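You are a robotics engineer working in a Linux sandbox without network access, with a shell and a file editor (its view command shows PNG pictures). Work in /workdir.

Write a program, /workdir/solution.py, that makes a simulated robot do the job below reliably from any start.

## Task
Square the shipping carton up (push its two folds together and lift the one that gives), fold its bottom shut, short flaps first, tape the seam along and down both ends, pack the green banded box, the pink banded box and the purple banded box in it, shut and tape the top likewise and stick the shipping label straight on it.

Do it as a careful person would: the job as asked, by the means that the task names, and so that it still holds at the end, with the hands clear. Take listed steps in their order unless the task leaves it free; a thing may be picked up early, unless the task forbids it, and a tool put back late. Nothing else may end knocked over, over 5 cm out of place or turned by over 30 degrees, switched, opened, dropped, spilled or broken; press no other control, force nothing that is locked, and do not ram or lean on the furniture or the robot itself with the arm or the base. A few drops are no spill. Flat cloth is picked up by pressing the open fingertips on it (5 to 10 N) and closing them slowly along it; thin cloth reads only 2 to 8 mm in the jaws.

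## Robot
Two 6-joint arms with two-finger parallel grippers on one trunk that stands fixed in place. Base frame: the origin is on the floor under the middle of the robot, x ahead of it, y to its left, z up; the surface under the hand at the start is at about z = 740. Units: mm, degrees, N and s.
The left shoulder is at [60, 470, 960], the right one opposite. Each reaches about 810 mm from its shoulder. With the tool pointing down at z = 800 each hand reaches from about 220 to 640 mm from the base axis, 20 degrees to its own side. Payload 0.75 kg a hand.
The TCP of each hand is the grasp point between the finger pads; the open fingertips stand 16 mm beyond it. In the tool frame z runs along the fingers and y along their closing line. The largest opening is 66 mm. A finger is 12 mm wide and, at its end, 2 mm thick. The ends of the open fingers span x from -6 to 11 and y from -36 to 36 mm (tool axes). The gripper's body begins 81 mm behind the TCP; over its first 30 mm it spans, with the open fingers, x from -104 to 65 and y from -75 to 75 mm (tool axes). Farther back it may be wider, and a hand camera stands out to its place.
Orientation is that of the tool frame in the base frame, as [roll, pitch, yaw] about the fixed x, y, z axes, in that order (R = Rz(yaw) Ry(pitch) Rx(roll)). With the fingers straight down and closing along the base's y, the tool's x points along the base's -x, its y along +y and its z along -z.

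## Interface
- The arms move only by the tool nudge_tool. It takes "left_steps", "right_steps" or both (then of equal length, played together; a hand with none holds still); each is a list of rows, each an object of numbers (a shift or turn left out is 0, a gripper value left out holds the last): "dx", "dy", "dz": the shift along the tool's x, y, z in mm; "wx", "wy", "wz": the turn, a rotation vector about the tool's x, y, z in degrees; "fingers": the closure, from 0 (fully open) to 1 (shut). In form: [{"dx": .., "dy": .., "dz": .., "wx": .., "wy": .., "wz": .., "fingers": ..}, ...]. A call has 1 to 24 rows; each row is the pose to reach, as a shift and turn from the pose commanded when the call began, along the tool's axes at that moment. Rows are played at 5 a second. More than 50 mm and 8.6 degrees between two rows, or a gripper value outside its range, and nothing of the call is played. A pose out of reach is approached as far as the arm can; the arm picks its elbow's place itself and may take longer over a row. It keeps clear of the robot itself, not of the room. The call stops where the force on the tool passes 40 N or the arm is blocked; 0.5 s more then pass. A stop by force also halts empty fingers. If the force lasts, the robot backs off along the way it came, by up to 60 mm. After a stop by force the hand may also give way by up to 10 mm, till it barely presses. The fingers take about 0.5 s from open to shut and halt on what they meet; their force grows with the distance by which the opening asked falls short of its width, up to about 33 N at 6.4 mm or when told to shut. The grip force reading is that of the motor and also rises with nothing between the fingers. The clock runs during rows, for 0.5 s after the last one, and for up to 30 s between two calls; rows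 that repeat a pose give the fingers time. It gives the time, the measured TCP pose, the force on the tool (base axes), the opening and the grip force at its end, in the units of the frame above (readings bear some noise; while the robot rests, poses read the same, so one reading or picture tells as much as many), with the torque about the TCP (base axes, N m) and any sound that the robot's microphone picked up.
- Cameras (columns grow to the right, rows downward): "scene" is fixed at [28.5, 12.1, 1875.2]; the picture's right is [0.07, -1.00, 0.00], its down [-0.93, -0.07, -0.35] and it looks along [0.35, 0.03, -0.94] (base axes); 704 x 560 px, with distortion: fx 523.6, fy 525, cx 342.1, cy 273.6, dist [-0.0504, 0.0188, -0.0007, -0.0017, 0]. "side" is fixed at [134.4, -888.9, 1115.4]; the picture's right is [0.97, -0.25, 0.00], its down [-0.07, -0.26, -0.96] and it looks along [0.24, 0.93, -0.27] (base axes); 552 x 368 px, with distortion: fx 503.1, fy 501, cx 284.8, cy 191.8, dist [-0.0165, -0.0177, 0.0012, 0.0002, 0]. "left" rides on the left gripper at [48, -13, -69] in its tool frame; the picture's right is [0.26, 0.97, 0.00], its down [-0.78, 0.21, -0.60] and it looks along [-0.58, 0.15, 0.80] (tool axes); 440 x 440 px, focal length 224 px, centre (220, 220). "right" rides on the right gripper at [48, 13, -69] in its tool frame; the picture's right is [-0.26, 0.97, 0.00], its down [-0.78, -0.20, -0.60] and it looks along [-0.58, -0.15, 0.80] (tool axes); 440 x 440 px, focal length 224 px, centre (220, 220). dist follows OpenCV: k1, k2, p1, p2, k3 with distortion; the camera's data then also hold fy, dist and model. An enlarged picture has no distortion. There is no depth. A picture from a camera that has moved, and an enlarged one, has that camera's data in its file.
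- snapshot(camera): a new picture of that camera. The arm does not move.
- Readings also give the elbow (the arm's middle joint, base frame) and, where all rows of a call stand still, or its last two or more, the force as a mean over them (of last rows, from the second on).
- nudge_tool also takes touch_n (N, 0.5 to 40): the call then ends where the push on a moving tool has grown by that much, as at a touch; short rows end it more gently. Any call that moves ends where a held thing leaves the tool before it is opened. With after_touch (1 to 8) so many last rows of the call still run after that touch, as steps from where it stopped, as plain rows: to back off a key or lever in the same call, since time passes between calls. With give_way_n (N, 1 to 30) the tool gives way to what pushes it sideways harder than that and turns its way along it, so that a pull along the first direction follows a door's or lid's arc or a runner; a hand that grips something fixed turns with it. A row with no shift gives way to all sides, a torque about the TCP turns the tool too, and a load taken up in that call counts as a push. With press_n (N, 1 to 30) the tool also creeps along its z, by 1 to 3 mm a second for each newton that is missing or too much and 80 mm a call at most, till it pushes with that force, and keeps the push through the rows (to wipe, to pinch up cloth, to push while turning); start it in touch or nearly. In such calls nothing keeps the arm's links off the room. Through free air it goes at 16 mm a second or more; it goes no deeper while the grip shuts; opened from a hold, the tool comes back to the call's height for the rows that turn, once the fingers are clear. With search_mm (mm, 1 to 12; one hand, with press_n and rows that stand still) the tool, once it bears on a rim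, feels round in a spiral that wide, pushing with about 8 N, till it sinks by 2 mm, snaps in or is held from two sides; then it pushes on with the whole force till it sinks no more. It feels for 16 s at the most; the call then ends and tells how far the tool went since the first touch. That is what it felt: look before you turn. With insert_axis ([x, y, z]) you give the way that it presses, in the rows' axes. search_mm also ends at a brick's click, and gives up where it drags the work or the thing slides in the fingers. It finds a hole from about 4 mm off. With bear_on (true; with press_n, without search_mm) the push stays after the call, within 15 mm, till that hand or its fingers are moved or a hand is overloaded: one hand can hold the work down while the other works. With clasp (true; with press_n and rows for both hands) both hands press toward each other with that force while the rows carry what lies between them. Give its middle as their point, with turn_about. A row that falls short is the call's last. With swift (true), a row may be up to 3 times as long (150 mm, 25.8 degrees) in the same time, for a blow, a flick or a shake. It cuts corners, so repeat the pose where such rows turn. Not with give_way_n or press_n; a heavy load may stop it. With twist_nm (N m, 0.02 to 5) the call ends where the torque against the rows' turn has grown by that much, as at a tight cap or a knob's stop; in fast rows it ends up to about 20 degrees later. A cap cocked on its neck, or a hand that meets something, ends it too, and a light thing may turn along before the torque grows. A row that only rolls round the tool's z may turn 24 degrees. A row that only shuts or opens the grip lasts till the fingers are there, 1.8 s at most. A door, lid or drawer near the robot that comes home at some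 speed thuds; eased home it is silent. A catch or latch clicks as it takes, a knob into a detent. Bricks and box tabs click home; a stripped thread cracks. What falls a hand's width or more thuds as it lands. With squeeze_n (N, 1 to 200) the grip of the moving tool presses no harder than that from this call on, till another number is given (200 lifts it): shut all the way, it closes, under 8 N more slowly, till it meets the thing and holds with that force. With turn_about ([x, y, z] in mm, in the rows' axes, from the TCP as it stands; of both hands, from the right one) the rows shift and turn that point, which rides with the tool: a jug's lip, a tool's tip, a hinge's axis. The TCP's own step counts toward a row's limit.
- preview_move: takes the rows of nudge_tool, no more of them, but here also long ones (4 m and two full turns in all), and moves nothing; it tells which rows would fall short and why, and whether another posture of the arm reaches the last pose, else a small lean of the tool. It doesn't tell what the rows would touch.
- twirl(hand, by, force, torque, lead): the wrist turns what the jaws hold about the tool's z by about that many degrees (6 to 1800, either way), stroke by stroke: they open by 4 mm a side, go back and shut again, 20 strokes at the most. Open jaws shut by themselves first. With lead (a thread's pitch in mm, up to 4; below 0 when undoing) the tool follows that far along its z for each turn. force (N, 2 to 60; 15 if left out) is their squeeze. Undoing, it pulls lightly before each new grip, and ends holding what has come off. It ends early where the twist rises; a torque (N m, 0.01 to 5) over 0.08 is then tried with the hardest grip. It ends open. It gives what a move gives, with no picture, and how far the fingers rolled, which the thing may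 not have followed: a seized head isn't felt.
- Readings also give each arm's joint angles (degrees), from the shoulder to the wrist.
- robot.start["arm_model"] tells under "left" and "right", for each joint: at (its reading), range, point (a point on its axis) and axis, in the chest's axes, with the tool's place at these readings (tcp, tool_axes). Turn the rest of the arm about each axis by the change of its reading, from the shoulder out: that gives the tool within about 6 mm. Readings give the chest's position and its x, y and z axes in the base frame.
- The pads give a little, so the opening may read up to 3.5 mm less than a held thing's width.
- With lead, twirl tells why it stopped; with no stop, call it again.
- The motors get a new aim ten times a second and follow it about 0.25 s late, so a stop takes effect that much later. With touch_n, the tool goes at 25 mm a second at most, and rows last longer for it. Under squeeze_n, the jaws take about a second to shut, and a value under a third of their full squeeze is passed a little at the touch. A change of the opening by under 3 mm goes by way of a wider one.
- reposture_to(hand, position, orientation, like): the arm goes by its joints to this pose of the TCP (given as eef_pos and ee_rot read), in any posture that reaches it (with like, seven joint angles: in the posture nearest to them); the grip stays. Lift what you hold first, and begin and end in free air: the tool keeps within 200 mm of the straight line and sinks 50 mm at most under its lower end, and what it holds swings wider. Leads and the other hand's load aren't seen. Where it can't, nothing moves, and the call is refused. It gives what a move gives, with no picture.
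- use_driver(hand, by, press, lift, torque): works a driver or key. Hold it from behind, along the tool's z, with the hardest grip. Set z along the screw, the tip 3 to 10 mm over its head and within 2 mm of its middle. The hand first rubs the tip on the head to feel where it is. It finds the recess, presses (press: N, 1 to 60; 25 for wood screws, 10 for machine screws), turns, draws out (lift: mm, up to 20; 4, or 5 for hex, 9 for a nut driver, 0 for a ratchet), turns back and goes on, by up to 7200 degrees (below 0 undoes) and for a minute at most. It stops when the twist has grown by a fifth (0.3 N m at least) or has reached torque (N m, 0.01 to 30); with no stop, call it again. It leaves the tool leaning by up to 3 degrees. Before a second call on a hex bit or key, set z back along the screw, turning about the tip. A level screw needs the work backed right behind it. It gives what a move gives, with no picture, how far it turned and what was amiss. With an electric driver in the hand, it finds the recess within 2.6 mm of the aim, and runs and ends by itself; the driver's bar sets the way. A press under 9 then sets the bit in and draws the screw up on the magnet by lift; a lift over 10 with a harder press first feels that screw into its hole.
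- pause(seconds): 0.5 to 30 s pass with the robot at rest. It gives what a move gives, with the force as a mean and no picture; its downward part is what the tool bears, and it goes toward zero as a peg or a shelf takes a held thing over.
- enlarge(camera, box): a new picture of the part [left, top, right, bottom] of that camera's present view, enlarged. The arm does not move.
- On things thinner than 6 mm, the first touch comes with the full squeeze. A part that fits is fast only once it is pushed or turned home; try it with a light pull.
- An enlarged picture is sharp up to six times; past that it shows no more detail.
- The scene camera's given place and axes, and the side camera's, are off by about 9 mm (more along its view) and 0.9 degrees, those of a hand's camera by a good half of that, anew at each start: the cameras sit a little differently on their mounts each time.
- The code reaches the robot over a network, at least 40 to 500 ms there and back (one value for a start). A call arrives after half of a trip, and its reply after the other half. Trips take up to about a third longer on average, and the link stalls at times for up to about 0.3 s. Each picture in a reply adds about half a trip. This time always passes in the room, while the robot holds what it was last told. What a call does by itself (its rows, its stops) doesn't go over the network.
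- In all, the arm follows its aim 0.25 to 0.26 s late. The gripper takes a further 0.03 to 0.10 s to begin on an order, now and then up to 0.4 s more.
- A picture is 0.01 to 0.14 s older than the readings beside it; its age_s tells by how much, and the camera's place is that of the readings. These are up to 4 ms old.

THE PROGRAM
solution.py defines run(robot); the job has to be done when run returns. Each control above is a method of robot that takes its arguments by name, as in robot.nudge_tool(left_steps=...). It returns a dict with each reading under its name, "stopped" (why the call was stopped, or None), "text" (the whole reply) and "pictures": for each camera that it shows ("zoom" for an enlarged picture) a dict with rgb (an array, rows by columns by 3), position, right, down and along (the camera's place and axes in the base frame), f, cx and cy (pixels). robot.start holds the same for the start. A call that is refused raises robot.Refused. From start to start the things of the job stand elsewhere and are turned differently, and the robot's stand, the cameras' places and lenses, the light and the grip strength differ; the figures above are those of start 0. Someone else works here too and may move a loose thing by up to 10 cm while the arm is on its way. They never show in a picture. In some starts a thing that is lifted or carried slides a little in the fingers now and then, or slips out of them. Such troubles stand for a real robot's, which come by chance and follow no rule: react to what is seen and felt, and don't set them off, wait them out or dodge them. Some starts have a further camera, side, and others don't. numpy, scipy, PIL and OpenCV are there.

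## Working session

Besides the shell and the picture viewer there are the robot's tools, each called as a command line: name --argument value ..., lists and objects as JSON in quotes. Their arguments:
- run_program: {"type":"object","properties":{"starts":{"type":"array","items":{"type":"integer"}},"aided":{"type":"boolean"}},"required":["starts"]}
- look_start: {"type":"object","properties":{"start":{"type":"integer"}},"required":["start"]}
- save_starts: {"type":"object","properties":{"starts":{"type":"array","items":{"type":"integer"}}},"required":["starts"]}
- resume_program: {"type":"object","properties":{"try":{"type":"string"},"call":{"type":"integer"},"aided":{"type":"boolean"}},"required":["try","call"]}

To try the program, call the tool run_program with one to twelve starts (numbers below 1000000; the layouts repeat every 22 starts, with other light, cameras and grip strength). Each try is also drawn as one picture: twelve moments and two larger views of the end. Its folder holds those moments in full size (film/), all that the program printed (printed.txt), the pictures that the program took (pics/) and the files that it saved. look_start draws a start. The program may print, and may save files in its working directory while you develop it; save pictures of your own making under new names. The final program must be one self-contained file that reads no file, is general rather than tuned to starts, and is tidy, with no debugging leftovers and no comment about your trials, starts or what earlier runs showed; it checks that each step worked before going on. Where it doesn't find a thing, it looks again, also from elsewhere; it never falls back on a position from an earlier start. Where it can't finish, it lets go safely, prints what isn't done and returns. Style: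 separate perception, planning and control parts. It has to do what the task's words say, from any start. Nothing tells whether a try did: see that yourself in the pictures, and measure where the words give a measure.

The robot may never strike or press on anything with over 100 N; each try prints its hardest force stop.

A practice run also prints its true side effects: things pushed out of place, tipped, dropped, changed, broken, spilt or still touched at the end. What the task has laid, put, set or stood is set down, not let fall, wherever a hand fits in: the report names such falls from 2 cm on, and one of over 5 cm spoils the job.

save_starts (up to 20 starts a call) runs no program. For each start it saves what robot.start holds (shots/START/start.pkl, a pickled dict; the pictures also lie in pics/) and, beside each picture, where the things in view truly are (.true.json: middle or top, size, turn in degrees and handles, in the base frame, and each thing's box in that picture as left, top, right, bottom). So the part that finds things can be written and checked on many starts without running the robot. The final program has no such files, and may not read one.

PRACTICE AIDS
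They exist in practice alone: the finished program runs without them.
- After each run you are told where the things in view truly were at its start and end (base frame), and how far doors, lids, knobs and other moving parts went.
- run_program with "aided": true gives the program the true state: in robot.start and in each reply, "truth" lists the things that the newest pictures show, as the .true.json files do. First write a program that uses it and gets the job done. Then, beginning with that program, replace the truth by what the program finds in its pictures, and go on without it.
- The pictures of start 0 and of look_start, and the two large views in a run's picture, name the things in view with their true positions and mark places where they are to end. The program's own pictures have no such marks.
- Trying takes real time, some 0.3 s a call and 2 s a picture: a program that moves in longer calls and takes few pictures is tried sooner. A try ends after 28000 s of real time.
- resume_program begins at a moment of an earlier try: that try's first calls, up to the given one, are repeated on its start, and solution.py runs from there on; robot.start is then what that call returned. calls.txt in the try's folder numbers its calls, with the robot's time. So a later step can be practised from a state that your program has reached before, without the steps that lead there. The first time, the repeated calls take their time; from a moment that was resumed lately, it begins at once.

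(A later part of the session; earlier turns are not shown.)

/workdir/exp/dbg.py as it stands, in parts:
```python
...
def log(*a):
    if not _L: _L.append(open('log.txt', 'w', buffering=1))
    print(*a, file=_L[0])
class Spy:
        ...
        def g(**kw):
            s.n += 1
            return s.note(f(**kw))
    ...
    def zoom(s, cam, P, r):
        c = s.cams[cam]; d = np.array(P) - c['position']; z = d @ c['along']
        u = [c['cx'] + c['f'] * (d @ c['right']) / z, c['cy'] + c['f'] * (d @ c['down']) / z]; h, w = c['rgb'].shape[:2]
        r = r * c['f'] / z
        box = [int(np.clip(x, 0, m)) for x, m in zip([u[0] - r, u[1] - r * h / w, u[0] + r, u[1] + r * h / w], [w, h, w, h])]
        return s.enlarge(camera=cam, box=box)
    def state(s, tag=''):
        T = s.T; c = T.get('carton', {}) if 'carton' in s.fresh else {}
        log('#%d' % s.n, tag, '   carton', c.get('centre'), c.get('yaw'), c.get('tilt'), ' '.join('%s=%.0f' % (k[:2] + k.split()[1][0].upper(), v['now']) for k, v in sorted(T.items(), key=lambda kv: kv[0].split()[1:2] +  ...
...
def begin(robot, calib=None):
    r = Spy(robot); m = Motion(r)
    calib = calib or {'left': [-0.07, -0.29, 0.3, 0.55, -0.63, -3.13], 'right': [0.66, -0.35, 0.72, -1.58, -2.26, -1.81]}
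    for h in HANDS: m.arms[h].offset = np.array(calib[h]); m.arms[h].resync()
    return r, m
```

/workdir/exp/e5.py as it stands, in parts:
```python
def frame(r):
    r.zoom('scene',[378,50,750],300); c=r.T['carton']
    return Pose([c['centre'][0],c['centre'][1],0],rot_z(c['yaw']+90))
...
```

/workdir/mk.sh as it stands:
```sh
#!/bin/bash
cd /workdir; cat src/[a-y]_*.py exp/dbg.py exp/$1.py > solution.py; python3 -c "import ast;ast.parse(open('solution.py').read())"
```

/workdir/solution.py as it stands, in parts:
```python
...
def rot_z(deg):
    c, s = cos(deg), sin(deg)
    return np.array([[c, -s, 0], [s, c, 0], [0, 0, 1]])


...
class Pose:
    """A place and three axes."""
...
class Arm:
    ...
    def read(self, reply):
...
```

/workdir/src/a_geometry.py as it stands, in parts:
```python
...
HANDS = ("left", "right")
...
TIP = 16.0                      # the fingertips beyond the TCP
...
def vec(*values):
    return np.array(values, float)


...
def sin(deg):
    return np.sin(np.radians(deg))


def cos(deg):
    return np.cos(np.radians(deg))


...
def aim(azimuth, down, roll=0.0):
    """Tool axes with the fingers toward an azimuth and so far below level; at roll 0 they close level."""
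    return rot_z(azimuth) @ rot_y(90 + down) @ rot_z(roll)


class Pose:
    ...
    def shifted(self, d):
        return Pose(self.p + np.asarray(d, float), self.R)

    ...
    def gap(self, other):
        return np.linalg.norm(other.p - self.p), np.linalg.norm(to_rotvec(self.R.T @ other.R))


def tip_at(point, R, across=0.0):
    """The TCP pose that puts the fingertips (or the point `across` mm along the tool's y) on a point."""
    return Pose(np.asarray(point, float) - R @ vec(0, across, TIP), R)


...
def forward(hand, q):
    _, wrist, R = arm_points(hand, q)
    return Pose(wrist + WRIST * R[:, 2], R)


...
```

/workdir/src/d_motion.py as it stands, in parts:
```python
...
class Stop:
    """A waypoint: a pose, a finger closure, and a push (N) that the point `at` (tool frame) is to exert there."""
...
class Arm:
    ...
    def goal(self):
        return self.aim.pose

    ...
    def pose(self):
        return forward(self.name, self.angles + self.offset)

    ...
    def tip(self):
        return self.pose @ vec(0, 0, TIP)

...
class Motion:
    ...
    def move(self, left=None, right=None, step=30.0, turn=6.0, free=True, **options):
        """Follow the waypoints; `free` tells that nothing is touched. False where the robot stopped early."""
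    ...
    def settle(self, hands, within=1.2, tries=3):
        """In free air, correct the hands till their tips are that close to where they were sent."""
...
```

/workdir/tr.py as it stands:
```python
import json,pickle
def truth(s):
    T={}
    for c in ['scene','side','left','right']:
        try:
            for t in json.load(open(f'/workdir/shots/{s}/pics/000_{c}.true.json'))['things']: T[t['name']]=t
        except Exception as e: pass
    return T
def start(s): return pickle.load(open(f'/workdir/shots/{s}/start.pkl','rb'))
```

View /workdir/runs/011_start14/film.png

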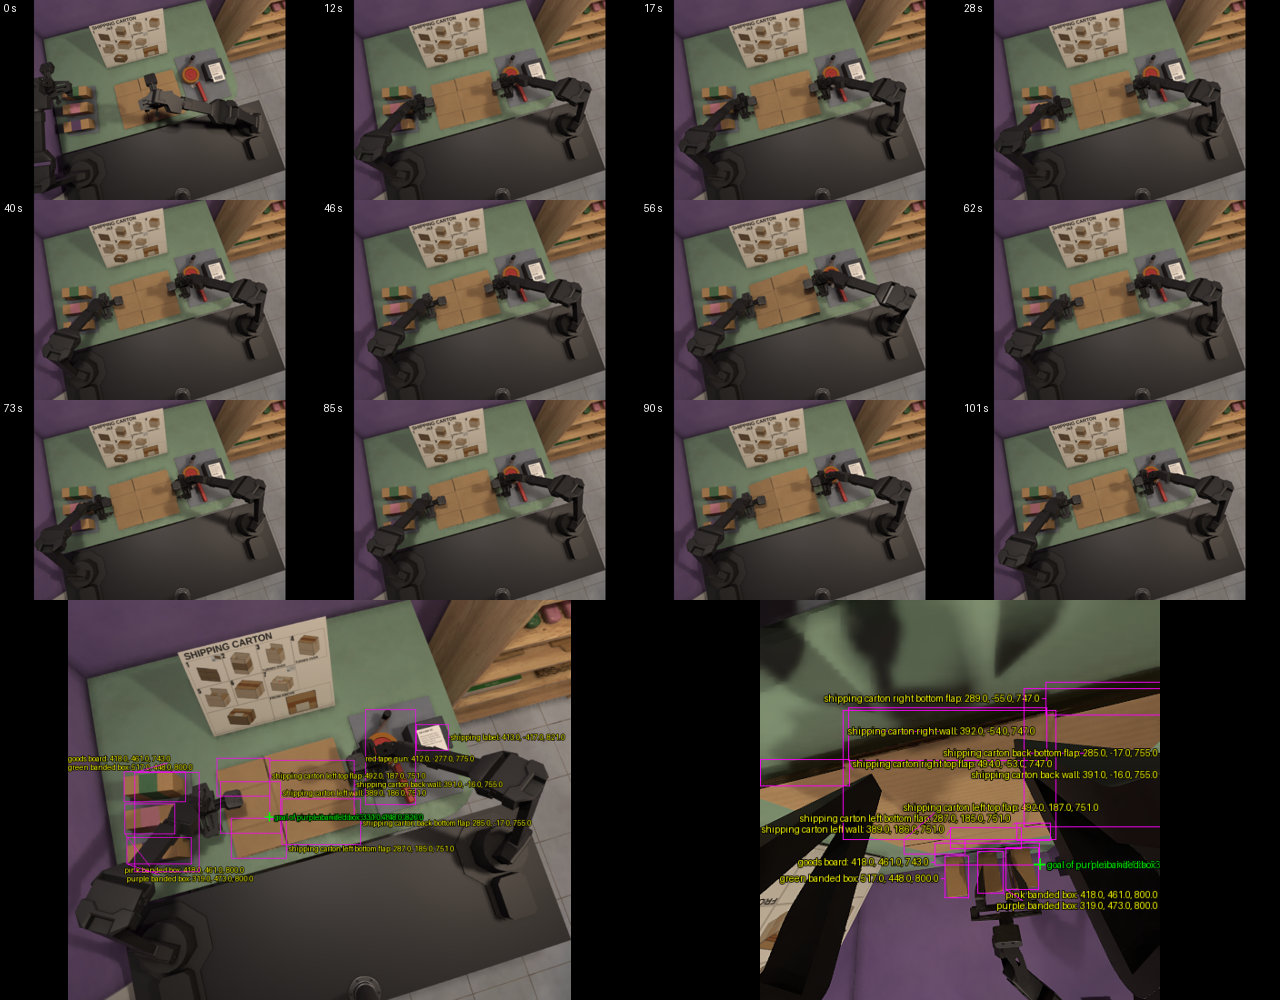

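```bash
cd /workdir
cat > exp/e6.py <<'E'
def th_of(r):
    r.zoom('side',[378,50,800],300); t=r.T['left wall']['now']; r.state('>>'); return t
def run(robot):
    r,m=begin(robot)
    x=378
    RL=aim(-90,88); RR=aim(90,88)
    m.move(left=Stop(tip_at([x,300,950],RL),0),right=Stop(tip_at([x,-190,950],RR),0))
    m.move(left=tip_at([x,290,800],RL),right=tip_at([x,-187,770],RR))
    m.move(right=tip_at([x,-187,745],RR),step=8)
    m.move(right=tip_at([x,-152,745],RR),step=6)
    m.move(right=tip_at([x,-165,790],RR))
    C=frame(r); r.state()
    def L(v,z,dl,P=0,s=0): return Stop(C@tip_at([0,v+s,z],aim(-90,dl)),push=C.R@vec(0,-P,0))
    def R(v,z,dr,P=0,s=0,up=0): return Stop(C@tip_at([0,v+s,z],aim(90,dr)),push=C.R@vec(0,P,up))
    def rc(t):
        u=vec(-cos(t),sin(t)); n=vec(-sin(t),-cos(t)); B=vec(-120,744)
        return B+165*u+vec(-7,-10) if t<80 else B+153*u+6*n
    def lc(t,s):
        u=vec(-cos(t),sin(t)); n=vec(sin(t),cos(t)); return vec(120,744)+s*u+6*n
    m.move(left=L(140,765,88),right=R(-303,765,60))
    m.move(left=L(140,743,88),right=R(-303,743,60),step=5)
    m.move(left=L(126,742.5,88,3),right=R(-290,743,60,3),step=4,free=False)
    for z,P in ((744,12),(760,18),(780,20),(800,20),(820,20),(840,20),(840,26)):
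        ok=m.move(left=L(124,742.5,88,P),right=R(124-np.sqrt(414**2-(z-743)**2),z,60,P,up=1),step=6,free=False)
        d=np.linalg.norm(m.left.tip-m.right.tip); log('>>',z,P,'d %.1f'%d,m.left.force,m.right.force)
        if d<403 or not ok: break
    th_of(r)
    for ts in ((40,50,60),(70,80,88)):
        ls=[];rs=[]
        for t in ts:
            s=np.interp(t,[35,80],[0,-110]); ls.append(L(124,743,np.interp(t,[35,70],[85,46]),8,s)); rs.append(R(*rc(t),60,8,s,up=3))
        m.move(left=ls,right=rs,step=10,turn=4,free=False); th_of(r)
    s=-110
    m.move(left=[L(124,743,46,0,s)]*3,right=[R(*rc(t),60,0,s) for t in (70,55,40)],step=10,free=False); th_of(r)
    m.move(left=L(150,760,46,0,s),right=R(*(rc(40)-(20,0)),60,0,s),step=10); t0=th_of(r)
    for top in (105,120,130):
        C=frame(r); C.p[2]=0
        m.move(left=L(*(lc(t0,65)+(15,8)),25),right=R(*(rc(t0)-(15,0)),55),step=15)
        ts=np.linspace(t0,top,6)
        m.move(left=[L(*lc(t,65),25,6*(t>t0)) for t in ts],right=[R(*rc(t),55,6*(t>t0)) for t in ts],step=8,free=False); th_of(r)
        ts=np.linspace(top,top-45,4)
        m.move(left=[L(*lc(t,65),25) for t in ts],right=[R(*rc(t),55) for t in ts],step=8,free=False)
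        m.move(left=L(*(lc(top-35,65)+(25,5)),25),right=R(*(rc(top-45)-(20,0)),55),step=15); t0=th_of(r)
    r.pause(seconds=10); th_of(r)
E
./mk.sh e6
```

```text
(no output)
```

run_program --starts '[14]' --aided true

```text
start 14: the program crashed; ended at 10 s after 5 calls; force stops 0; side effects: none; picture: runs/012_start14/film.png
truly, at the start (base frame, mm): shipping carton middle [378.0, 113.0, 742.0], turned -90.0 degrees; green banded box middle [517.0, 448.0, 800.0], turned 81.0 degrees; shipping carton inside top [319.0, 113.0, 826.0], turned -90.0 degrees; pink banded box middle [418.0, 461.0, 800.0], turned 83.0 degrees; purple banded box middle [319.0, 473.0, 800.0], turned 85.0 degrees; shipping label middle [413.0, -417.0, 821.0], turned -90.0 degrees; shipping carton back bottom flap middle [271.0, -52.0, 751.0], turned to 0.0 degrees (shut 90.0, open 0.0); shipping carton back wall middle [378.0, -52.0, 751.0], turned to 178.0 degrees (shut 90.0, open 0.0); shipping carton right bottom flap middle [275.0, -90.0, 745.0], turned to -0.0 degrees (shut 90.0, open 0.0); shipping carton front bottom flap middle [271.0, 113.0, 742.0], turned to 0.0 degrees (shut 90.0, open 0.0); goods board middle [418.0, 461.0, 743.0], turned 83.0 degrees; shipping carton left bottom flap middle [275.0, 151.0, 749.0], turned to 0.0 degrees (shut 90.0, open 0.0); shipping carton right wall middle [378.0, -90.0, 745.0], turned to 2.0 degrees (shut 90.0, open 0.0); shipping carton left wall middle [378.0, 150.0, 749.0], turned to 2.0 degrees (shut 90.0, open 0.0); shipping carton back top flap middle [485.0, -52.0, 751.0], turned to 0.0 degrees (shut 90.0, open 0.0); shipping carton front top flap middle [485.0, 113.0, 742.0], turned to 0.0 degrees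 (shut 90.0, open 0.0)
truly, at the end (base frame, mm): shipping carton middle [382.0, 137.0, 742.0], turned -91.0 degrees; green banded box middle [517.0, 448.0, 800.0], turned 81.0 degrees; shipping carton inside top [324.0, 138.0, 826.0], turned -91.0 degrees; pink banded box middle [418.0, 461.0, 800.0], turned 83.0 degrees; purple banded box middle [319.0, 473.0, 800.0], turned 85.0 degrees; shipping label middle [413.0, -417.0, 821.0], turned -90.0 degrees; shipping carton right wall middle [378.0, -66.0, 745.0], turned to 2.0 degrees (shut 90.0, open 0.0); red tape gun middle [411.0, -275.0, 775.0], turned 5.0 degrees; shipping carton left wall middle [383.0, 174.0, 749.0], turned to 2.0 degrees (shut 90.0, open 0.0); shipping carton back wall middle [379.0, -28.0, 751.0], turned to 178.0 degrees (shut 90.0, open 0.0); shipping carton right bottom flap middle [276.0, -64.0, 745.0], turned to -0.0 degrees (shut 90.0, open 0.0); shipping carton right top flap middle [481.0, -68.0, 745.0], turned to -0.0 degrees (shut 90.0, open 0.0); shipping carton left bottom flap middle [280.0, 176.0, 749.0], turned to 0.0 degrees (shut 90.0, open 0.0); shipping carton left top flap middle [486.0, 172.0, 749.0], turned to 0.0 degrees (shut 90.0, open 0.0); shipping carton back bottom flap middle [273.0, -26.0, 751.0], turned to 0.0 degrees (shut 90.0, open 0.0); shipping carton back top flap middle [486.0, -30.0, 751.0], turned to 0.0 degrees (shut 90.0, open 0.0)
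truly, parts that move: shipping carton back bottom flap turns from 90 (shut) to 0 (open) degrees: 0 at the start, 0 to 0 on the way, 0 at the end; shipping carton back wall turns from 90 (shut) to 0 (open) degrees: 178 at the start, 178 to 178 on the way, 178 at the end; shipping carton right bottom flap turns from 90 (shut) to 0 (open) degrees: -0 at the start, -0 to -0 on the way, -0 at the end; shipping carton front bottom flap turns from 90 (shut) to 0 (open) degrees: 0 at the start, 0 to 0 on the way, 0 at the end; shipping carton left bottom flap turns from 90 (shut) to 0 (open) degrees: 0 at the start, 0 to 0 on the way, 0 at the end; shipping carton right wall turns from 90 (shut) to 0 (open) degrees: 2 at the start, 2 to 2 on the way, 2 at the end; shipping carton left wall turns from 90 (shut) to 0 (open) degrees: 2 at the start, 2 to 2 on the way, 2 at the end; shipping carton back top flap turns from 90 (shut) to 0 (open) degrees: 0 at the start, 0 to 0 on the way, 0 at the end
Traceback (most recent call last):
  File "solution.py", line 393, in run
    C=frame(r); r.state()
      ^^^^^
NameError: name 'frame' is not defined
```

```bash
cd /workdir && python3 -c "import pyflakes" ; cat > lint.py <<'E'
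import sys,symtable,builtins
src=open(sys.argv[1]).read(); t=symtable.symtable(src,'s','exec')
G={s.get_name() for s in t.get_symbols() if s.is_assigned() or s.is_imported() or s.is_namespace()}|set(dir(builtins))
def walk(t):
    for s in t.get_symbols():
        if s.is_global() and s.is_referenced() and s.get_name() not in G: print('UNDEFINED',s.get_name(),'in',t.get_name())
    for c in t.get_children(): walk(c)
walk(t)
E
cat > mk.sh <<'E'
#!/bin/bash
cd /workdir; cat src/[a-y]_*.py exp/dbg.py exp/$1.py > solution.py; python3 lint.py solution.py
E
cat >> exp/dbg.py <<'E'
def frame(r):
    r.zoom('scene',[378,50,750],300); c=r.T['carton']
    return Pose([c['centre'][0],c['centre'][1],0],rot_z(c['yaw']+90))
E
./mk.sh e6
```

```text
Traceback (most recent call last):
  File "<string>", line 1, in <module>
    import pyflakes
ModuleNotFoundError: No module named 'pyflakes'
```

run_program --starts '[14]' --aided true

```text
start 14: the program ran to its end; ended at 94 s after 47 calls; force stops 7, the hardest at 44 N; side effects: none; picture: runs/013_start14/film.png
truly, at the start (base frame, mm): shipping carton middle [378.0, 113.0, 742.0], turned -90.0 degrees; green banded box middle [517.0, 448.0, 800.0], turned 81.0 degrees; shipping carton inside top [319.0, 113.0, 826.0], turned -90.0 degrees; pink banded box middle [418.0, 461.0, 800.0], turned 83.0 degrees; purple banded box middle [319.0, 473.0, 800.0], turned 85.0 degrees; shipping label middle [413.0, -417.0, 821.0], turned -90.0 degrees; shipping carton back bottom flap middle [271.0, -52.0, 751.0], turned to 0.0 degrees (shut 90.0, open 0.0); shipping carton back wall middle [378.0, -52.0, 751.0], turned to 178.0 degrees (shut 90.0, open 0.0); shipping carton right bottom flap middle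 [275.0, -90.0, 745.0], turned to -0.0 degrees (shut 90.0, open 0.0); shipping carton front bottom flap middle [271.0, 113.0, 742.0], turned to 0.0 degrees (shut 90.0, open 0.0); goods board middle [418.0, 461.0, 743.0], turned 83.0 degrees; shipping carton left bottom flap middle [275.0, 151.0, 749.0], turned to 0.0 degrees (shut 90.0, open 0.0); shipping carton right wall middle [378.0, -90.0, 745.0], turned to 2.0 degrees (shut 90.0, open 0.0); shipping carton left wall middle [378.0, 150.0, 749.0], turned to 2.0 degrees (shut 90.0, open 0.0); shipping carton back top flap middle [485.0, -52.0, 751.0], turned to 0.0 degrees (shut 90.0, open 0.0); shipping carton front top flap middle [485.0, 113.0, 742.0], turned to 0.0 degrees (shut 90.0, open 0.0)
truly, at the end (base frame, mm): shipping carton middle [376.0, 78.0, 742.0], turned -91.0 degrees; green banded box middle [517.0, 448.0, 800.0], turned 81.0 degrees; shipping carton inside top [317.0, 79.0, 826.0], turned -91.0 degrees; pink banded box middle [426.0, 494.0, 800.0], turned 75.0 degrees; purple banded box middle [319.0, 473.0, 800.0], turned 85.0 degrees; shipping label middle [414.0, -423.0, 821.0], turned -91.0 degrees; shipping carton left wall middle [376.0, 115.0, 749.0], turned to 2.0 degrees (shut 90.0, open 0.0); shipping carton back wall middle [372.0, -87.0, 751.0], turned to 178.0 degrees (shut 90.0, open 0.0); shipping carton right wall middle [372.0, -125.0, 745.0], turned to 2.0 degrees (shut 90.0, open 0.0); shipping carton left bottom flap middle [274.0, 117.0, 749.0], turned to 0.0 degrees (shut 90.0, open 0.0); shipping carton left top flap middle [479.0, 113.0, 749.0], turned to 0.0 degrees (shut 90.0, open 0.0); shipping carton back bottom flap middle [266.0, -85.0, 751.0], turned to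 0.0 degrees (shut 90.0, open 0.0); shipping carton right bottom flap middle [269.0, -123.0, 745.0], turned to 0.0 degrees (shut 90.0, open 0.0); shipping carton back top flap middle [479.0, -89.0, 751.0], turned to 0.0 degrees (shut 90.0, open 0.0); shipping carton right top flap middle [474.0, -127.0, 745.0], turned to -0.0 degrees (shut 90.0, open 0.0); shipping carton front bottom flap middle [269.0, 80.0, 742.0], turned to 0.1 degrees (shut 90.0, open 0.0)
truly, parts that move: shipping carton back bottom flap turns from 90 (shut) to 0 (open) degrees: 0 at the start, 0 to 0 on the way, 0 at the end; shipping carton back wall turns from 90 (shut) to 0 (open) degrees: 178 at the start, 178 to 178 on the way, 178 at the end; shipping carton right bottom flap turns from 90 (shut) to 0 (open) degrees: -0 at the start, -0 to -0 on the way, 0 at the end; shipping carton front bottom flap turns from 90 (shut) to 0 (open) degrees: 0 at the start, 0 to 0.1 on the way, 0.1 at the end; shipping carton left bottom flap turns from 90 (shut) to 0 (open) degrees: 0 at the start, 0 to 0 on the way, 0 at the end; shipping carton right wall turns from 90 (shut) to 0 (open) degrees: 2 at the start, 2 to 2 on the way, 2 at the end; shipping carton left wall turns from 90 (shut) to 0 (open) degrees: 2 at the start, 2 to 2 on the way, 2 at the end; shipping carton back top flap turns from 90 (shut) to 0 (open) degrees: 0 at the start, 0 to 0 on the way, 0 at the end
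```

```bash
cd /workdir && sed -n '/>>/,$p' runs/013_start14/log.txt | cut -c1-150 | sed 's/ q .*//'
```

```text
>> 744 12 d 412.5 [-8.3 20.6  6.6] [ -3.8 -13.7   6.1]
  #11 t18 l tip 383 260 742 err -11.8 -38.8 2.7 r4.4 F -2 0 0 w66.2
  #11 t18 r tip 376 -154 760 err -31.3 32.0 1.9 r3.8 F -3 1 -7 w65.9
>> 760 18 d 344.2 [-2.4  0.1  0.1] [-2.7  0.7 -7.1]
#12 >>    carton [375.0, 94.0, 742.0] -90.0 0 baB=0 frB=0 leB=0 riB=0 baT=0 frT=0 leT=0 baW=178 leW=2 riW=2
  #13 t22 l tip 382 199 743 err 4.7 8.1 3.0 r0.7 F -3 20 21 w66.2
  #13 t22 r tip 376 -135 877 err -11.8 12.8 -1.6 r1.8 F 0 1 -7 w65.9
#14 >>    carton [374.0, 84.0, 742.0] -91.0 0 baB=0 frB=0 leB=0 riB=0 baT=0 frT=0 leT=0 baW=178 leW=2 riW=2
  #15 t23 l tip 381 150 743 err 6.9 53.8 3.3 r8.0 F 1 0 1 w66.1
  #15 t23 r tip 377 -105 897 err -10.6 -14.4 -13.2 r1.7 F 2 2 4 w65.9
     !! ['stopped in row 3 (left hand): the force on the tool passed its limit at 40 N (the readings are from after the stop); the commanded pose is n
#16 >>    carton [375.0, 80.0, 742.0] -91.0 0 baB=0 frB=0 leB=0 riB=0 baT=0 frT=0 leT=0 baW=178 leW=2 riW=2
  #17 t25 l tip 381 150 743 err 11.0 51.7 4.1 r5.8 F 1 -2 -1 w65.3
  #17 t25 r tip 375 -227 840 err -5.2 87.7 34.3 r2.6 F -7 -6 1 w65.9
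     !! ['stopped in row 4 (left hand): the force on the tool passed its limit at 40 N (the readings are from after the stop); the commanded pose is n
#18 >>    carton [378.0, 78.0, 742.0] -92.0 0 baB=0 frB=0 leB=0 riB=0 baT=0 frT=0 leT=0 baW=178 leW=2 riW=2
  #19 t28 l tip 382 176 760 err -1.4 1.5 -1.8 r0.9 F -3 2 3 w66.0
  #19 t28 r tip 374 -247 840 err 2.7 0.7 -5.2 r1.6 F 9 3 -4 w65.9
#20 >>    carton [376.0, 77.0, 742.0] -91.0 0 frB=0 leB=0 frT=0 leT=0 baW=178 leW=2 riW=2
  #22 t30 l tip 377 147 760 err 2.2 11.6 -3.6 r8.4 F 2 -1 -6 w66.0
  #22 t30 r tip 371 -230 740 err 15.2 3.2 61.7 r5.0 F 2 1 1 w65.9
     !! ['stopped in row 6 (right hand): the force on the tool passed its limit at 44 N (the readings are from after the stop); the commanded pose is 
  #23 t32 l tip 377 152 791 err 3.6 -5.0 -32.9 r4.7 F 1 -1 -2 w66.0
  #23 t32 r tip 372 -174 841 err 11.7 -42.1 -47.6 r6.7 F -2 0 -2 w65.9
     !! ['stopped in row 6 (right hand): the force on the tool passed its limit at 42 N (the readings are from after the stop); the commanded pose is 
#24 >>    carton [376.0, 77.0, 742.0] -91.0 0 frB=0 leB=0 riB=0 frT=0 leT=0 baW=178 leW=2 riW=2
  #25 t38 l tip 379 207 797 err 1.7 1.7 1.4 r0.7 F 7 -2 -9 w66.0
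  #25 t38 r tip 376 -45 876 err 0.9 -7.9 -8.3 r1.3 F -8 -8 0 w65.9
  #26 t43 l tip 378 170 803 err 3.9 2.9 0.7 r0.8 F -6 2 5 w66.0
  #26 t43 r tip 372 -132 877 err 2.4 -5.8 -3.5 r0.7 F 9 7 -4 w65.9
  #27 t44 l tip 378 205 812 err 0.5 1.8 0.3 r0.7 F 8 -1 -9 w66.0
  #27 t44 r tip 372 -152 877 err -1.2 -5.3 -3.8 r1.1 F 9 6 -4 w65.9
#28 >>    carton [376.0, 77.0, 742.0] -91.0 0 baB=0 frB=0 leB=0 riB=0 baT=0 frT=0 leT=0 baW=178 leW=2 riW=2
  #30 t47 l tip 377 147 760 err 5.1 2.7 -1.4 r1.0 F 5 -2 -6 w66.0
  #30 t47 r tip 371 -230 740 err 7.6 22.6 29.3 r9.6 F 3 1 -4 w65.9
     !! ['stopped in row 11 (right hand): the force on the tool passed its limit at 40 N (the readings are from after the stop); the commanded pose is
  #31 t53 l tip 378 164 800 err -7.7 -8.9 3.7 r1.9 F 6 -4 -9 w66.0
  #31 t53 r tip 372 -145 866 err -8.4 7.4 -1.4 r1.2 F -9 -5 0 w65.9
  #32 t59 l tip 379 235 797 err -6.5 -11.0 7.1 r2.5 F 2 -2 4 w66.0
  #32 t59 r tip 375 28 880 err -12.6 6.4 -4.1 r1.2 F -8 -11 -1 w65.9
#33 >>    carton [376.0, 77.0, 742.0] -91.0 0 baB=0 frB=0 leB=0 riB=0 baT=0 frT=0 leT=0 baW=178 leW=2 riW=2
  #34 t63 l tip 378 186 808 err 4.2 1.9 2.9 r0.8 F -5 2 4 w66.0
  #34 t63 r tip 373 -93 893 err 1.9 -3.0 -3.4 r0.9 F 10 8 -2 w65.9
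  #35 t64 l tip 379 222 814 err 1.3 0.4 2.7 r0.4 F 6 -2 -9 w66.0
  #35 t64 r tip 373 -113 893 err -0.5 -3.5 -2.8 r0.9 F 9 7 -3 w65.9
#36 >>    carton [376.0, 77.0, 742.0] -91.0 0 baB=0 frB=0 leB=0 riB=0 baT=0 frT=0 leT=0 baW=178 leW=2 riW=2
  #38 t68 l tip 377 147 760 err 4.6 2.7 2.1 r0.7 F 4 -2 -5 w66.0
  #38 t68 r tip 371 -230 740 err 1.2 20.8 22.8 r9.1 F -4 -2 2 w65.9
     !! ['stopped in row 13 (right hand): the force on the tool passed its limit at 40 N (the readings are from after the stop); the commanded pose is
  #39 t70 l tip 378 166 801 err 8.7 -26.2 -42.1 r2.0 F 0 0 1 w66.0
  #39 t70 r tip 372 -142 869 err 9.5 -62.1 -105.5 r7.1 F -1 1 1 w65.9
     !! ['stopped in row 5 (right hand): the force on the tool passed its limit at 40 N (the readings are from after the stop); the commanded pose is 
#40 >>    carton [376.0, 77.0, 742.0] -91.0 0 baB=0 frB=0 leB=0 riB=0 baT=0 frT=0 leT=0 riT=-0 baW=178 leW=2 riW=2
  #41 t76 l tip 381 211 780 err -2.1 -2.0 -3.2 r0.9 F 5 -3 -10 w66.0
  #41 t76 r tip 377 -29 833 err -1.7 -4.9 -6.9 r0.6 F -8 -8 1 w66.1
  #42 t81 l tip 378 204 808 err 0.8 1.5 -5.7 r0.9 F 0 1 -9 w66.0
  #42 t81 r tip 374 -46 896 err -1.2 -2.8 -5.2 r0.3 F 10 9 -2 w66.1
  #43 t82 l tip 378 197 809 err 1.1 2.2 -4.1 r0.9 F 0 1 -6 w66.0
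  #43 t82 r tip 374 -62 896 err -0.6 -3.6 -3.7 r0.4 F 10 9 -3 w66.1
  #44 t83 l tip 379 234 813 err 0.3 -1.2 -2.9 r0.7 F 7 -1 -9 w66.0
  #44 t83 r tip 373 -82 896 err -0.8 -2.1 -3.3 r0.3 F 9 8 -4 w66.1
#45 >>    carton [376.0, 78.0, 742.0] -91.0 0 baB=0 frB=0 leB=0 riB=0 baT=0 frT=0 leT=0 riT=-0 baW=178 leW=2 riW=2
#47 >>    carton [376.0, 78.0, 742.0] -91.0 0 baB=0 frB=0 leB=0 riB=0 baT=0 leT=0 riT=-0 baW=178 leW=2 riW=2
```

```bash
cd /workdir && python3 -c "
import cv2,numpy as np
a=cv2.imread('runs/011_start14/pics/087_zoom.png');b=cv2.imread('runs/011_start14/pics/053_zoom.png');print(a.shape)
f=lambda a:(255*(a/255.)**0.6).astype(np.uint8)
cv2.imwrite('tmp/v.png',np.vstack([f(a),f(b)]))"; sed -n '1,14p' runs/013_start14/log.txt | cut -c1-150 | sed 's/ q .*//'
```

```text
(372, 552, 3)
  #1 t4 l tip 378 300 950 err -1.0 -0.4 -1.4 r0.4 F 1 -1 4 w66.0
  #1 t4 r tip 378 -190 950 err -1.6 0.9 -1.9 r0.5 F 10 9 1 w66.3
  #2 t6 l tip 378 290 800 err 1.4 -0.1 2.6 r0.5 F 2 -2 4 w66.0
  #2 t6 r tip 378 -187 770 err 1.1 2.8 1.6 r0.8 F 2 2 4 w66.3
  #3 t7 r tip 378 -187 745 err -0.6 0.1 0.5 r0.2 F 1 0 4 w66.3
  #4 t9 r tip 378 -152 745 err 0.8 -2.7 0.6 r0.5 F -8 -9 3 w66.3
  #5 t10 r tip 378 -165 790 err -1.8 -2.7 -2.9 r0.3 F 8 7 -5 w66.3
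#6     carton [381.0, 136.0, 742.0] -91.0 0 baB=0 frB=0 leB=0 riB=-0 baT=0 frT=0 leT=0 baW=178 leW=2 riW=2
  #7 t12 l tip 383 276 765 err 1.1 0.6 0.3 r0.7 F -7 4 4 w66.0
  #7 t12 r tip 376 -167 765 err 0.1 3.6 1.5 r0.5 F 3 1 3 w66.3
  #8 t13 l tip 383 276 743 err -1.6 1.5 -1.4 r0.5 F -5 3 7 w65.8
  #8 t13 r tip 376 -167 743 err 3.9 9.5 12.0 r2.9 F -11 -6 20 w65.1
  #9 t15 l tip 383 262 742 err 3.0 2.2 0.0 r0.5 F -8 8 5 w66.2
  #9 t15 r tip 376 -154 743 err 4.2 5.1 9.5 r3.6 F -11 -11 25 w65.4
```

View /workdir/tmp/v.png

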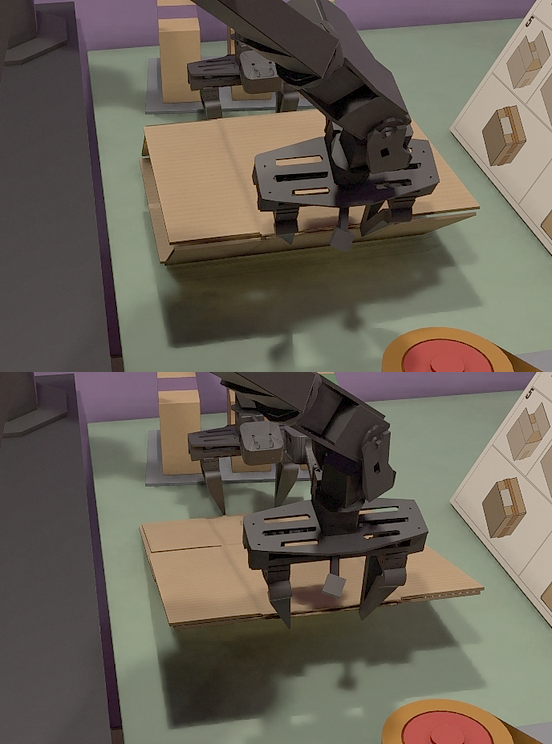

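```bash
cd /workdir
cat > exp/e7.py <<'E'
def run(robot):
    r,m=begin(robot)
    x=365
    def RL(c): return aim(-90,*c)
    def RR(d): return aim(90,d,90)
    sg=np.sign((RR(76)@Y)[1])*-33
    m.move(left=Stop(tip_at([x,280,950],RL((88,0))),0),right=Stop(tip_at([x,-190,950],RR(80),sg),0))
    m.move(right=tip_at([x,-183,770],RR(80),sg))
    m.move(right=tip_at([x,-183,744],RR(80),sg),step=8)
    m.move(right=tip_at([x,-150,744],RR(80),sg),step=6)
    m.move(right=tip_at([x,-160,790],RR(80),sg))
    for cl,dr in (((88,0),76),((88,0),68),((95,180),76),((95,180),68),((88,180),76),((102,180),76),((98,0),76)):
        C=frame(r); r.state((cl,dr))
        L=lambda v,z,P=0,dn=0: Stop(C@tip_at([0,v,z],RL(cl)),push=C.R@vec(0,-P,-dn))
        R=lambda v,z,P=0,dn=0: Stop(C@tip_at([0,v,z],RR(dr),sg),push=C.R@vec(0,P,-dn),at=(0,sg,TIP))
        rt=lambda: m.right.pose@vec(0,sg,TIP)
        m.move(left=[m.left.goal.shifted([0,0,120]),L(134,900)],step=45,turn=8)
        m.move(left=L(134,765),right=R(-297,765))
        m.move(left=L(134,740,0,3),right=R(-297,740,0,3),step=5,free=False)
        zl,zr=m.left.tip[2],rt()[2]; log('>> touch %.1f %.1f'%(zl,zr))
        m.move(left=L(134,zl+0.5),right=R(-297,zr+1.5),free=False)
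        m.move(left=L(126,zl,3,1),right=R(-287,zr+1.5,3),step=4,free=False)
        for z,P in ((0,10),(20,12),(20,17),(50,17),(50,23),(90,23),(90,28)):
            ok=m.move(left=L(126,zl,P,2),right=R(126-np.sqrt(413**2-z**2),zr+1.5+z,P,-1-P*z/400),step=6,free=False)
            d=np.linalg.norm(m.left.tip-rt()); log('>>',cl,dr,z,P,'d %.1f'%d,m.left.force.round(),m.right.force.round())
            if d<403 or not ok: break
        r.zoom('side',[x,50,800],300); r.state('>>')
        m.move(right=R(-287,zr+4,1),left=L(126,zl+1,1),step=6,free=False)
        m.move(left=L(134,zl+3),right=R(-297,zr+4),step=6)
        m.move(left=L(134,790),right=R(-297,790))
E
./mk.sh e7
```

```text
(no output)
```

run_program --starts '[14]' --aided true

```text
start 14: the program crashed; ended at 49 s after 34 calls; force stops 3, the hardest at 40 N; side effects: parcel back is still touched; parcel right is still touched; picture: runs/014_start14/film.png
truly, at the start (base frame, mm): shipping carton middle [378.0, 113.0, 742.0], turned -90.0 degrees; green banded box middle [517.0, 448.0, 800.0], turned 81.0 degrees; shipping carton inside top [319.0, 113.0, 826.0], turned -90.0 degrees; pink banded box middle [418.0, 461.0, 800.0], turned 83.0 degrees; purple banded box middle [319.0, 473.0, 800.0], turned 85.0 degrees; shipping label middle [413.0, -417.0, 821.0], turned -90.0 degrees; shipping carton back bottom flap middle [271.0, -52.0, 751.0], turned to 0.0 degrees (shut 90.0, open 0.0); shipping carton back wall middle [378.0, -52.0, 751.0], turned to 178.0 degrees (shut 90.0, open 0.0); shipping carton right bottom flap middle [275.0, -90.0, 745.0], turned to -0.0 degrees (shut 90.0, open 0.0); shipping carton front bottom flap middle [271.0, 113.0, 742.0], turned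 to 0.0 degrees (shut 90.0, open 0.0); goods board middle [418.0, 461.0, 743.0], turned 83.0 degrees; shipping carton left bottom flap middle [275.0, 151.0, 749.0], turned to 0.0 degrees (shut 90.0, open 0.0); shipping carton right wall middle [378.0, -90.0, 745.0], turned to 2.0 degrees (shut 90.0, open 0.0); shipping carton left wall middle [378.0, 150.0, 749.0], turned to 2.0 degrees (shut 90.0, open 0.0); shipping carton back top flap middle [485.0, -52.0, 751.0], turned to 0.0 degrees (shut 90.0, open 0.0); shipping carton front top flap middle [485.0, 113.0, 742.0], turned to 0.0 degrees (shut 90.0, open 0.0)
truly, at the end (base frame, mm): shipping carton middle [408.0, 88.0, 777.0], turned -91.0 degrees; green banded box middle [517.0, 448.0, 800.0], turned 81.0 degrees; shipping carton inside top [350.0, 114.0, 858.0], turned -91.0 degrees; pink banded box middle [418.0, 461.0, 800.0], turned 83.0 degrees; purple banded box middle [319.0, 473.0, 800.0], turned 85.0 degrees; shipping label middle [413.0, -417.0, 821.0], turned -90.0 degrees; shipping carton right wall middle [406.0, -105.0, 840.0], turned to 2.0 degrees (shut 90.0, open 0.0); shipping carton back wall middle [407.0, -67.0, 835.0], turned to 178.0 degrees (shut 90.0, open 0.0); shipping carton right bottom flap middle [304.0, -103.0, 840.0], turned to -0.1 degrees (shut 90.0, open 0.0); shipping carton back bottom flap middle [300.0, -65.0, 835.0], turned to 0.1 degrees (shut 90.0, open 0.0); shipping carton back top flap middle [513.0, -68.0, 835.0], turned to 0.1 degrees (shut 90.0, open 0.0); shipping carton left wall middle [409.0, 126.0, 772.0], turned to 2.0 degrees (shut 90.0, open 0.0); red tape gun middle [411.0, -275.0, 775.0], turned 5.0 degrees; shipping carton left bottom flap middle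 [306.0, 127.0, 773.0], turned to -1.1 degrees (shut 90.0, open 0.0); shipping carton left top flap middle [512.0, 125.0, 772.0], turned to 0.0 degrees (shut 90.0, open 0.0); shipping carton front bottom flap middle [302.0, 89.0, 778.0], turned to 1.1 degrees (shut 90.0, open 0.0)
truly, parts that move: shipping carton back bottom flap turns from 90 (shut) to 0 (open) degrees: 0 at the start, 0 to 0.1 on the way, 0.1 at the end; shipping carton back wall turns from 90 (shut) to 0 (open) degrees: 178 at the start, 178 to 178 on the way, 178 at the end; shipping carton right bottom flap turns from 90 (shut) to 0 (open) degrees: -0 at the start, -0.1 to -0 on the way, -0.1 at the end; shipping carton front bottom flap turns from 90 (shut) to 0 (open) degrees: 0 at the start, 0 to 2.7 on the way, 1.1 at the end; shipping carton left bottom flap turns from 90 (shut) to 0 (open) degrees: 0 at the start, -2.3 to 0 on the way, -1.1 at the end; shipping carton right wall turns from 90 (shut) to 0 (open) degrees: 2 at the start, 2 to 2 on the way, 2 at the end; shipping carton left wall turns from 90 (shut) to 0 (open) degrees: 2 at the start, 2 to 2 on the way, 2 at the end; shipping carton back top flap turns from 90 (shut) to 0 (open) degrees: 0 at the start, 0 to 0.1 on the way, 0.1 at the end
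Traceback (most recent call last):
  File "solution.py", line 401, in run
    m.move(left=[m.left.goal.shifted([0,0,120]),L(134,900)],step=45,turn=8)
    ~~~~~~^^^^^^^^^^^^^^^^^^^^^^^^^^^^^^^^^^^^^^^^^^^^^^^^^^^^^^^^^^^^^^^^^
  File "solution.py", line 279, in move
    self.arms[h].commands(rows[h], free)
    ~~~~~~~~~~~~~~~~~~~~~^^^^^^^^^^^^^^^
  File "solution.py", line 224, in commands
    raise Trouble("the %s arm cannot reach %s" % (self.name, np.round(pose.p)))
<run_path>.Trouble: the left arm cannot reach [409. 234. 919.]
```

```bash
cd /workdir && grep -E '>>|!!' runs/014_start14/log.txt | cut -c1-150 | sed 's/ baB.*baW/ /;s/ frB.*baW/ /'
```

```text
>> touch 741.1 741.6
>> (88, 0) 76 0 10 d 411.1 [-9. 18.  9.] [ -5. -15.   5.]
>> (88, 0) 76 20 12 d 411.6 [-7. 19. 10.] [  0. -11.  -8.]
>> (88, 0) 76 20 17 d 411.5 [-8. 25. 10.] [  8. -12.  -5.]
>> (88, 0) 76 50 17 d 411.9 [-8. 25. 12.] [ -0. -20.  -8.]
>> (88, 0) 76 50 23 d 412.1 [-10.  33.  14.] [  6. -24.  -4.]
>> (88, 0) 76 90 23 d 407.6 [-9. 31. 13.] [ -2. -26.  -1.]
     !! ['stopped in row 3 (left hand): the arm was blocked (hand on something outside); the commanded pose is now the measured one']
>> (88, 0) 76 90 28 d 375.8 [-2. -0.  1.] [5. 6. 3.]
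#19 >>    carton [394.0, 124.0, 793.0] -91.0 25 =178 leW=2 riW=2
     !! ['stopped in row 13 (right hand): the force on the tool passed its limit at 40 N (the readings are from after the stop); the commanded pose is
     !! ['stopped in row 14 (right hand): the force on the tool passed its limit at 40 N (the readings are from after the stop); the commanded pose is
     !! ['stopped in row 5 (right hand): the force on the tool passed its limit at 40 N (the readings are from after the stop); the commanded pose is 
>> touch 743.6 799.3
>> (88, 0) 68 0 10 d 372.0 [-6.  4.  3.] [-3. -6.  9.]
#30 >>    carton [409.0, 106.0, 778.0] -92.0 18 =178 leW=2 riW=2
```

```bash
cd /workdir && grep -B2 -A1 '!!' runs/011_start14/log.txt | cut -c1-190; grep -B4 -m1 '!!' runs/014_start14/log.txt | cut -c1-190; python3 -c "
from tr import *
for k,v in truth(14).items():
    if 'carton' in k: print(k,v.get('size'))"
```

```text
  #13 t21 l tip 384 265 742 err 7.7 -0.5 2.3 r1.4 F 2 0 0 w66.0 q 20 28 120 44 32 -105
  #13 t21 r tip 377 -156 755 err -1.7 8.3 2.1 r1.3 F 1 1 1 w66.1 q 37 31 109 39 33 -82
     !! ['stopped in row 5 (left hand): the arm was blocked (hand on something outside); the commanded pose is now the measured one']
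>> 68 68 755 26 d 412.5 [2.2 0.4 0.1] [1.2 0.6 0.6]
--
  #26 t35 l tip 381 269 742 err 4.8 -1.0 3.8 r1.4 F 2 0 0 w66.0 q 16 29 123 61 35 -125
  #26 t35 r tip 381 -149 790 err 0.2 4.6 -31.7 r1.2 F 3 2 0 w66.1 q 39 32 103 21 38 -64
     !! ['stopped in row 1 (left hand): the arm was blocked (hand on something outside); the commanded pose is now the measured one']
>> 60 76 790 18 d 413.0 [2.1 0.  0. ] [ 2.6  2.1 -0.1]
--
  #55 t74 l tip 384 274 742 err 6.2 -2.7 4.4 r1.5 F 1 0 2 w66.0 q 15 29 123 60 36 -124
  #55 t74 r tip 384 -144 790 err -7.7 3.7 -34.9 r1.4 F 1 1 1 w66.1 q 34 32 111 58 34 -102
     !! ['stopped in row 1 (left hand): the arm was blocked (hand on something outside); the commanded pose is now the measured one']
>> 60 60 790 18 d 412.3 [1.1 0.4 1.8] [1.  1.4 0.8]
  #17 t27 r tip 378 -109 841 err 7.9 10.3 17.3 r4.2 F -2 -26 -1 w66.4 q 43 25 94 16 50 38
>> (88, 0) 76 90 23 d 407.6 [-9. 31. 13.] [ -2. -26.  -1.]
  #18 t28 l tip 384 262 741 err 2.6 -13.7 1.3 r1.9 F -2 0 1 w66.1 q 33 29 112 4 37 -59
  #18 t28 r tip 378 -109 841 err -1.2 31.3 29.9 r6.7 F 5 6 3 w66.4 q 45 24 93 18 50 38
     !! ['stopped in row 3 (left hand): the arm was blocked (hand on something outside); the commanded pose is now the measured one']
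shipping carton [240.0, 129.0, 4.0]
shipping carton inside [228.0, 153.0]
shipping carton back bottom flap None
shipping carton back wall None
shipping carton right bottom flap None
shipping carton front bottom flap None
shipping carton left bottom flap None
shipping carton right wall None
shipping carton left wall None
shipping carton back top flap None
shipping carton front top flap None
```

```bash
cd /workdir && python3 - <<'E'
exec(open('src/a_geometry.py').read())
import json
for run in ('011','014'):
  o=[]
  for l in open(f'runs/{run}_start14/stiff.jsonl'):
    h,c,q,F,T=json.loads(l); g=forward(h,np.array(c)).gap(forward(h,np.array(q)))
    if g[0]>40:o.append((h[0],round(g[0]),round(g[1],1),round(np.linalg.norm(F))))
  print(o)
E
cat > exp/e7.py <<'E'
def run(robot):
    r,m=begin(robot)
    x=365
    def RL(c): return aim(-90,*c[:2])
    def RR(d): return aim(90,d)
    m.move(left=Stop(tip_at([x,280,950],RL((88,0))),0),right=Stop(tip_at([x,-190,950],RR(88)),0))
    m.move(right=tip_at([x,-187,770],RR(88)))
    m.move(right=tip_at([x,-187,745],RR(88)),step=8)
    m.move(right=tip_at([x,-135,745],RR(88)),step=6)
    m.move(right=tip_at([x,-145,790],RR(88)))
    for cl,dr,hl,hr in (((88,0,12),76,3,1),((88,0,12),64,3,1),((88,0,0),64,3,1),((88,0,0),64,3,4),((66,0,0),76,1,1),((66,0,0),64,1,1),((66,0,0),84,1,1),((76,0,0),76,1,1)):
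        C=frame(r); r.state((cl,dr))
        L=lambda v,z,P=0,dn=0: Stop(C@tip_at([0,v,z],RL(cl)),push=C.R@vec(0,-P,-dn))
        R=lambda v,z,P=0,dn=0: Stop(C@tip_at([0,v,z],RR(dr)),push=C.R@vec(0,P,-dn))
        m.move(left=L(136,765),right=R(-299,765))
        m.move(left=L(136,740,0,3),right=R(-299,740,0,3),step=5,free=False)
        zl,zr=m.left.tip[2],m.right.tip[2]; log('>> touch %.1f %.1f'%(zl,zr))
        m.move(left=L(136,zl+hl+5),right=R(-299,zr+hr+5)); m.move(left=L(136,zl+hl),right=R(-299,zr+hr)); m.settle(HANDS)
        m.move(left=L(126,zl+hl,3),right=R(-287,zr+hr,3),step=4,free=False)
        for z,P in ((0,10),(20,12),(45,12),(70,12),(70,16),(70,20),(100,20)):
            ok=m.move(left=L(126,zl+hl,P,cl[2]*P/16),right=R(126-np.sqrt(413**2-z**2),zr+hr+z,P,-1-P*z/400),step=6,free=False)
            d=np.linalg.norm(m.left.tip-m.right.tip); log('>>',cl,dr,z,P,'d %.1f'%d,'zl %.1f zr %.1f'%(m.left.tip[2]-zl,m.right.tip[2]-zr),m.left.force.round(),m.right.force.round())
            if d<405 or not ok: break
        r.zoom('side',[x,50,800],300); r.state('>>')
        m.move(right=R(-287,zr+4,1),left=L(126,zl+hl,1),step=6,free=False)
        m.move(left=L(136,zl+3),right=R(-299,zr+4),step=6)
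        m.move(left=L(136,790),right=R(-299,790))
E
./mk.sh e7
```

```text
[('l', 42, np.float64(4.0), 21), ('r', 42, np.float64(4.6), 16), ('l', 57, np.float64(5.6), 34), ('r', 63, np.float64(6.3), 29), ('r', 47, np.float64(4.9), 19), ('l', 58, np.float64(5.8), 33), ('r', 68, np.float64(6.5), 29), ('r', 47, np.float64(4.5), 20), ('l', 58, np.float64(5.5), 29), ('r', 67, np.float64(6.5), 31), ('r', 46, np.float64(4.3), 21), ('l', 59, np.float64(5.4), 35), ('r', 67, np.float64(6.1), 28), ('l', 56, np.float64(6.4), 30), ('r', 55, np.float64(5.7), 24), ('r', 45, np.float64(5.4), 18), ('l', 56, np.float64(5.4), 29), ('r', 66, np.float64(7.3), 29), ('r', 44, np.float64(5.2), 18), ('l', 56, np.float64(5.3), 32), ('r', 63, np.float64(6.9), 30)]
[('l', 44, np.float64(4.4), 29), ('r', 48, np.float64(4.7), 15), ('l', 44, np.float64(4.4), 29), ('r', 49, np.float64(4.6), 21), ('l', 58, np.float64(6.1), 37), ('r', 66, np.float64(6.1), 25), ('l', 57, np.float64(6.3), 35), ('r', 62, np.float64(5.1), 26), ('r', 75, np.float64(11.0), 25), ('r', 66, np.float64(7.0), 28), ('r', 52, np.float64(6.7), 29)]
```

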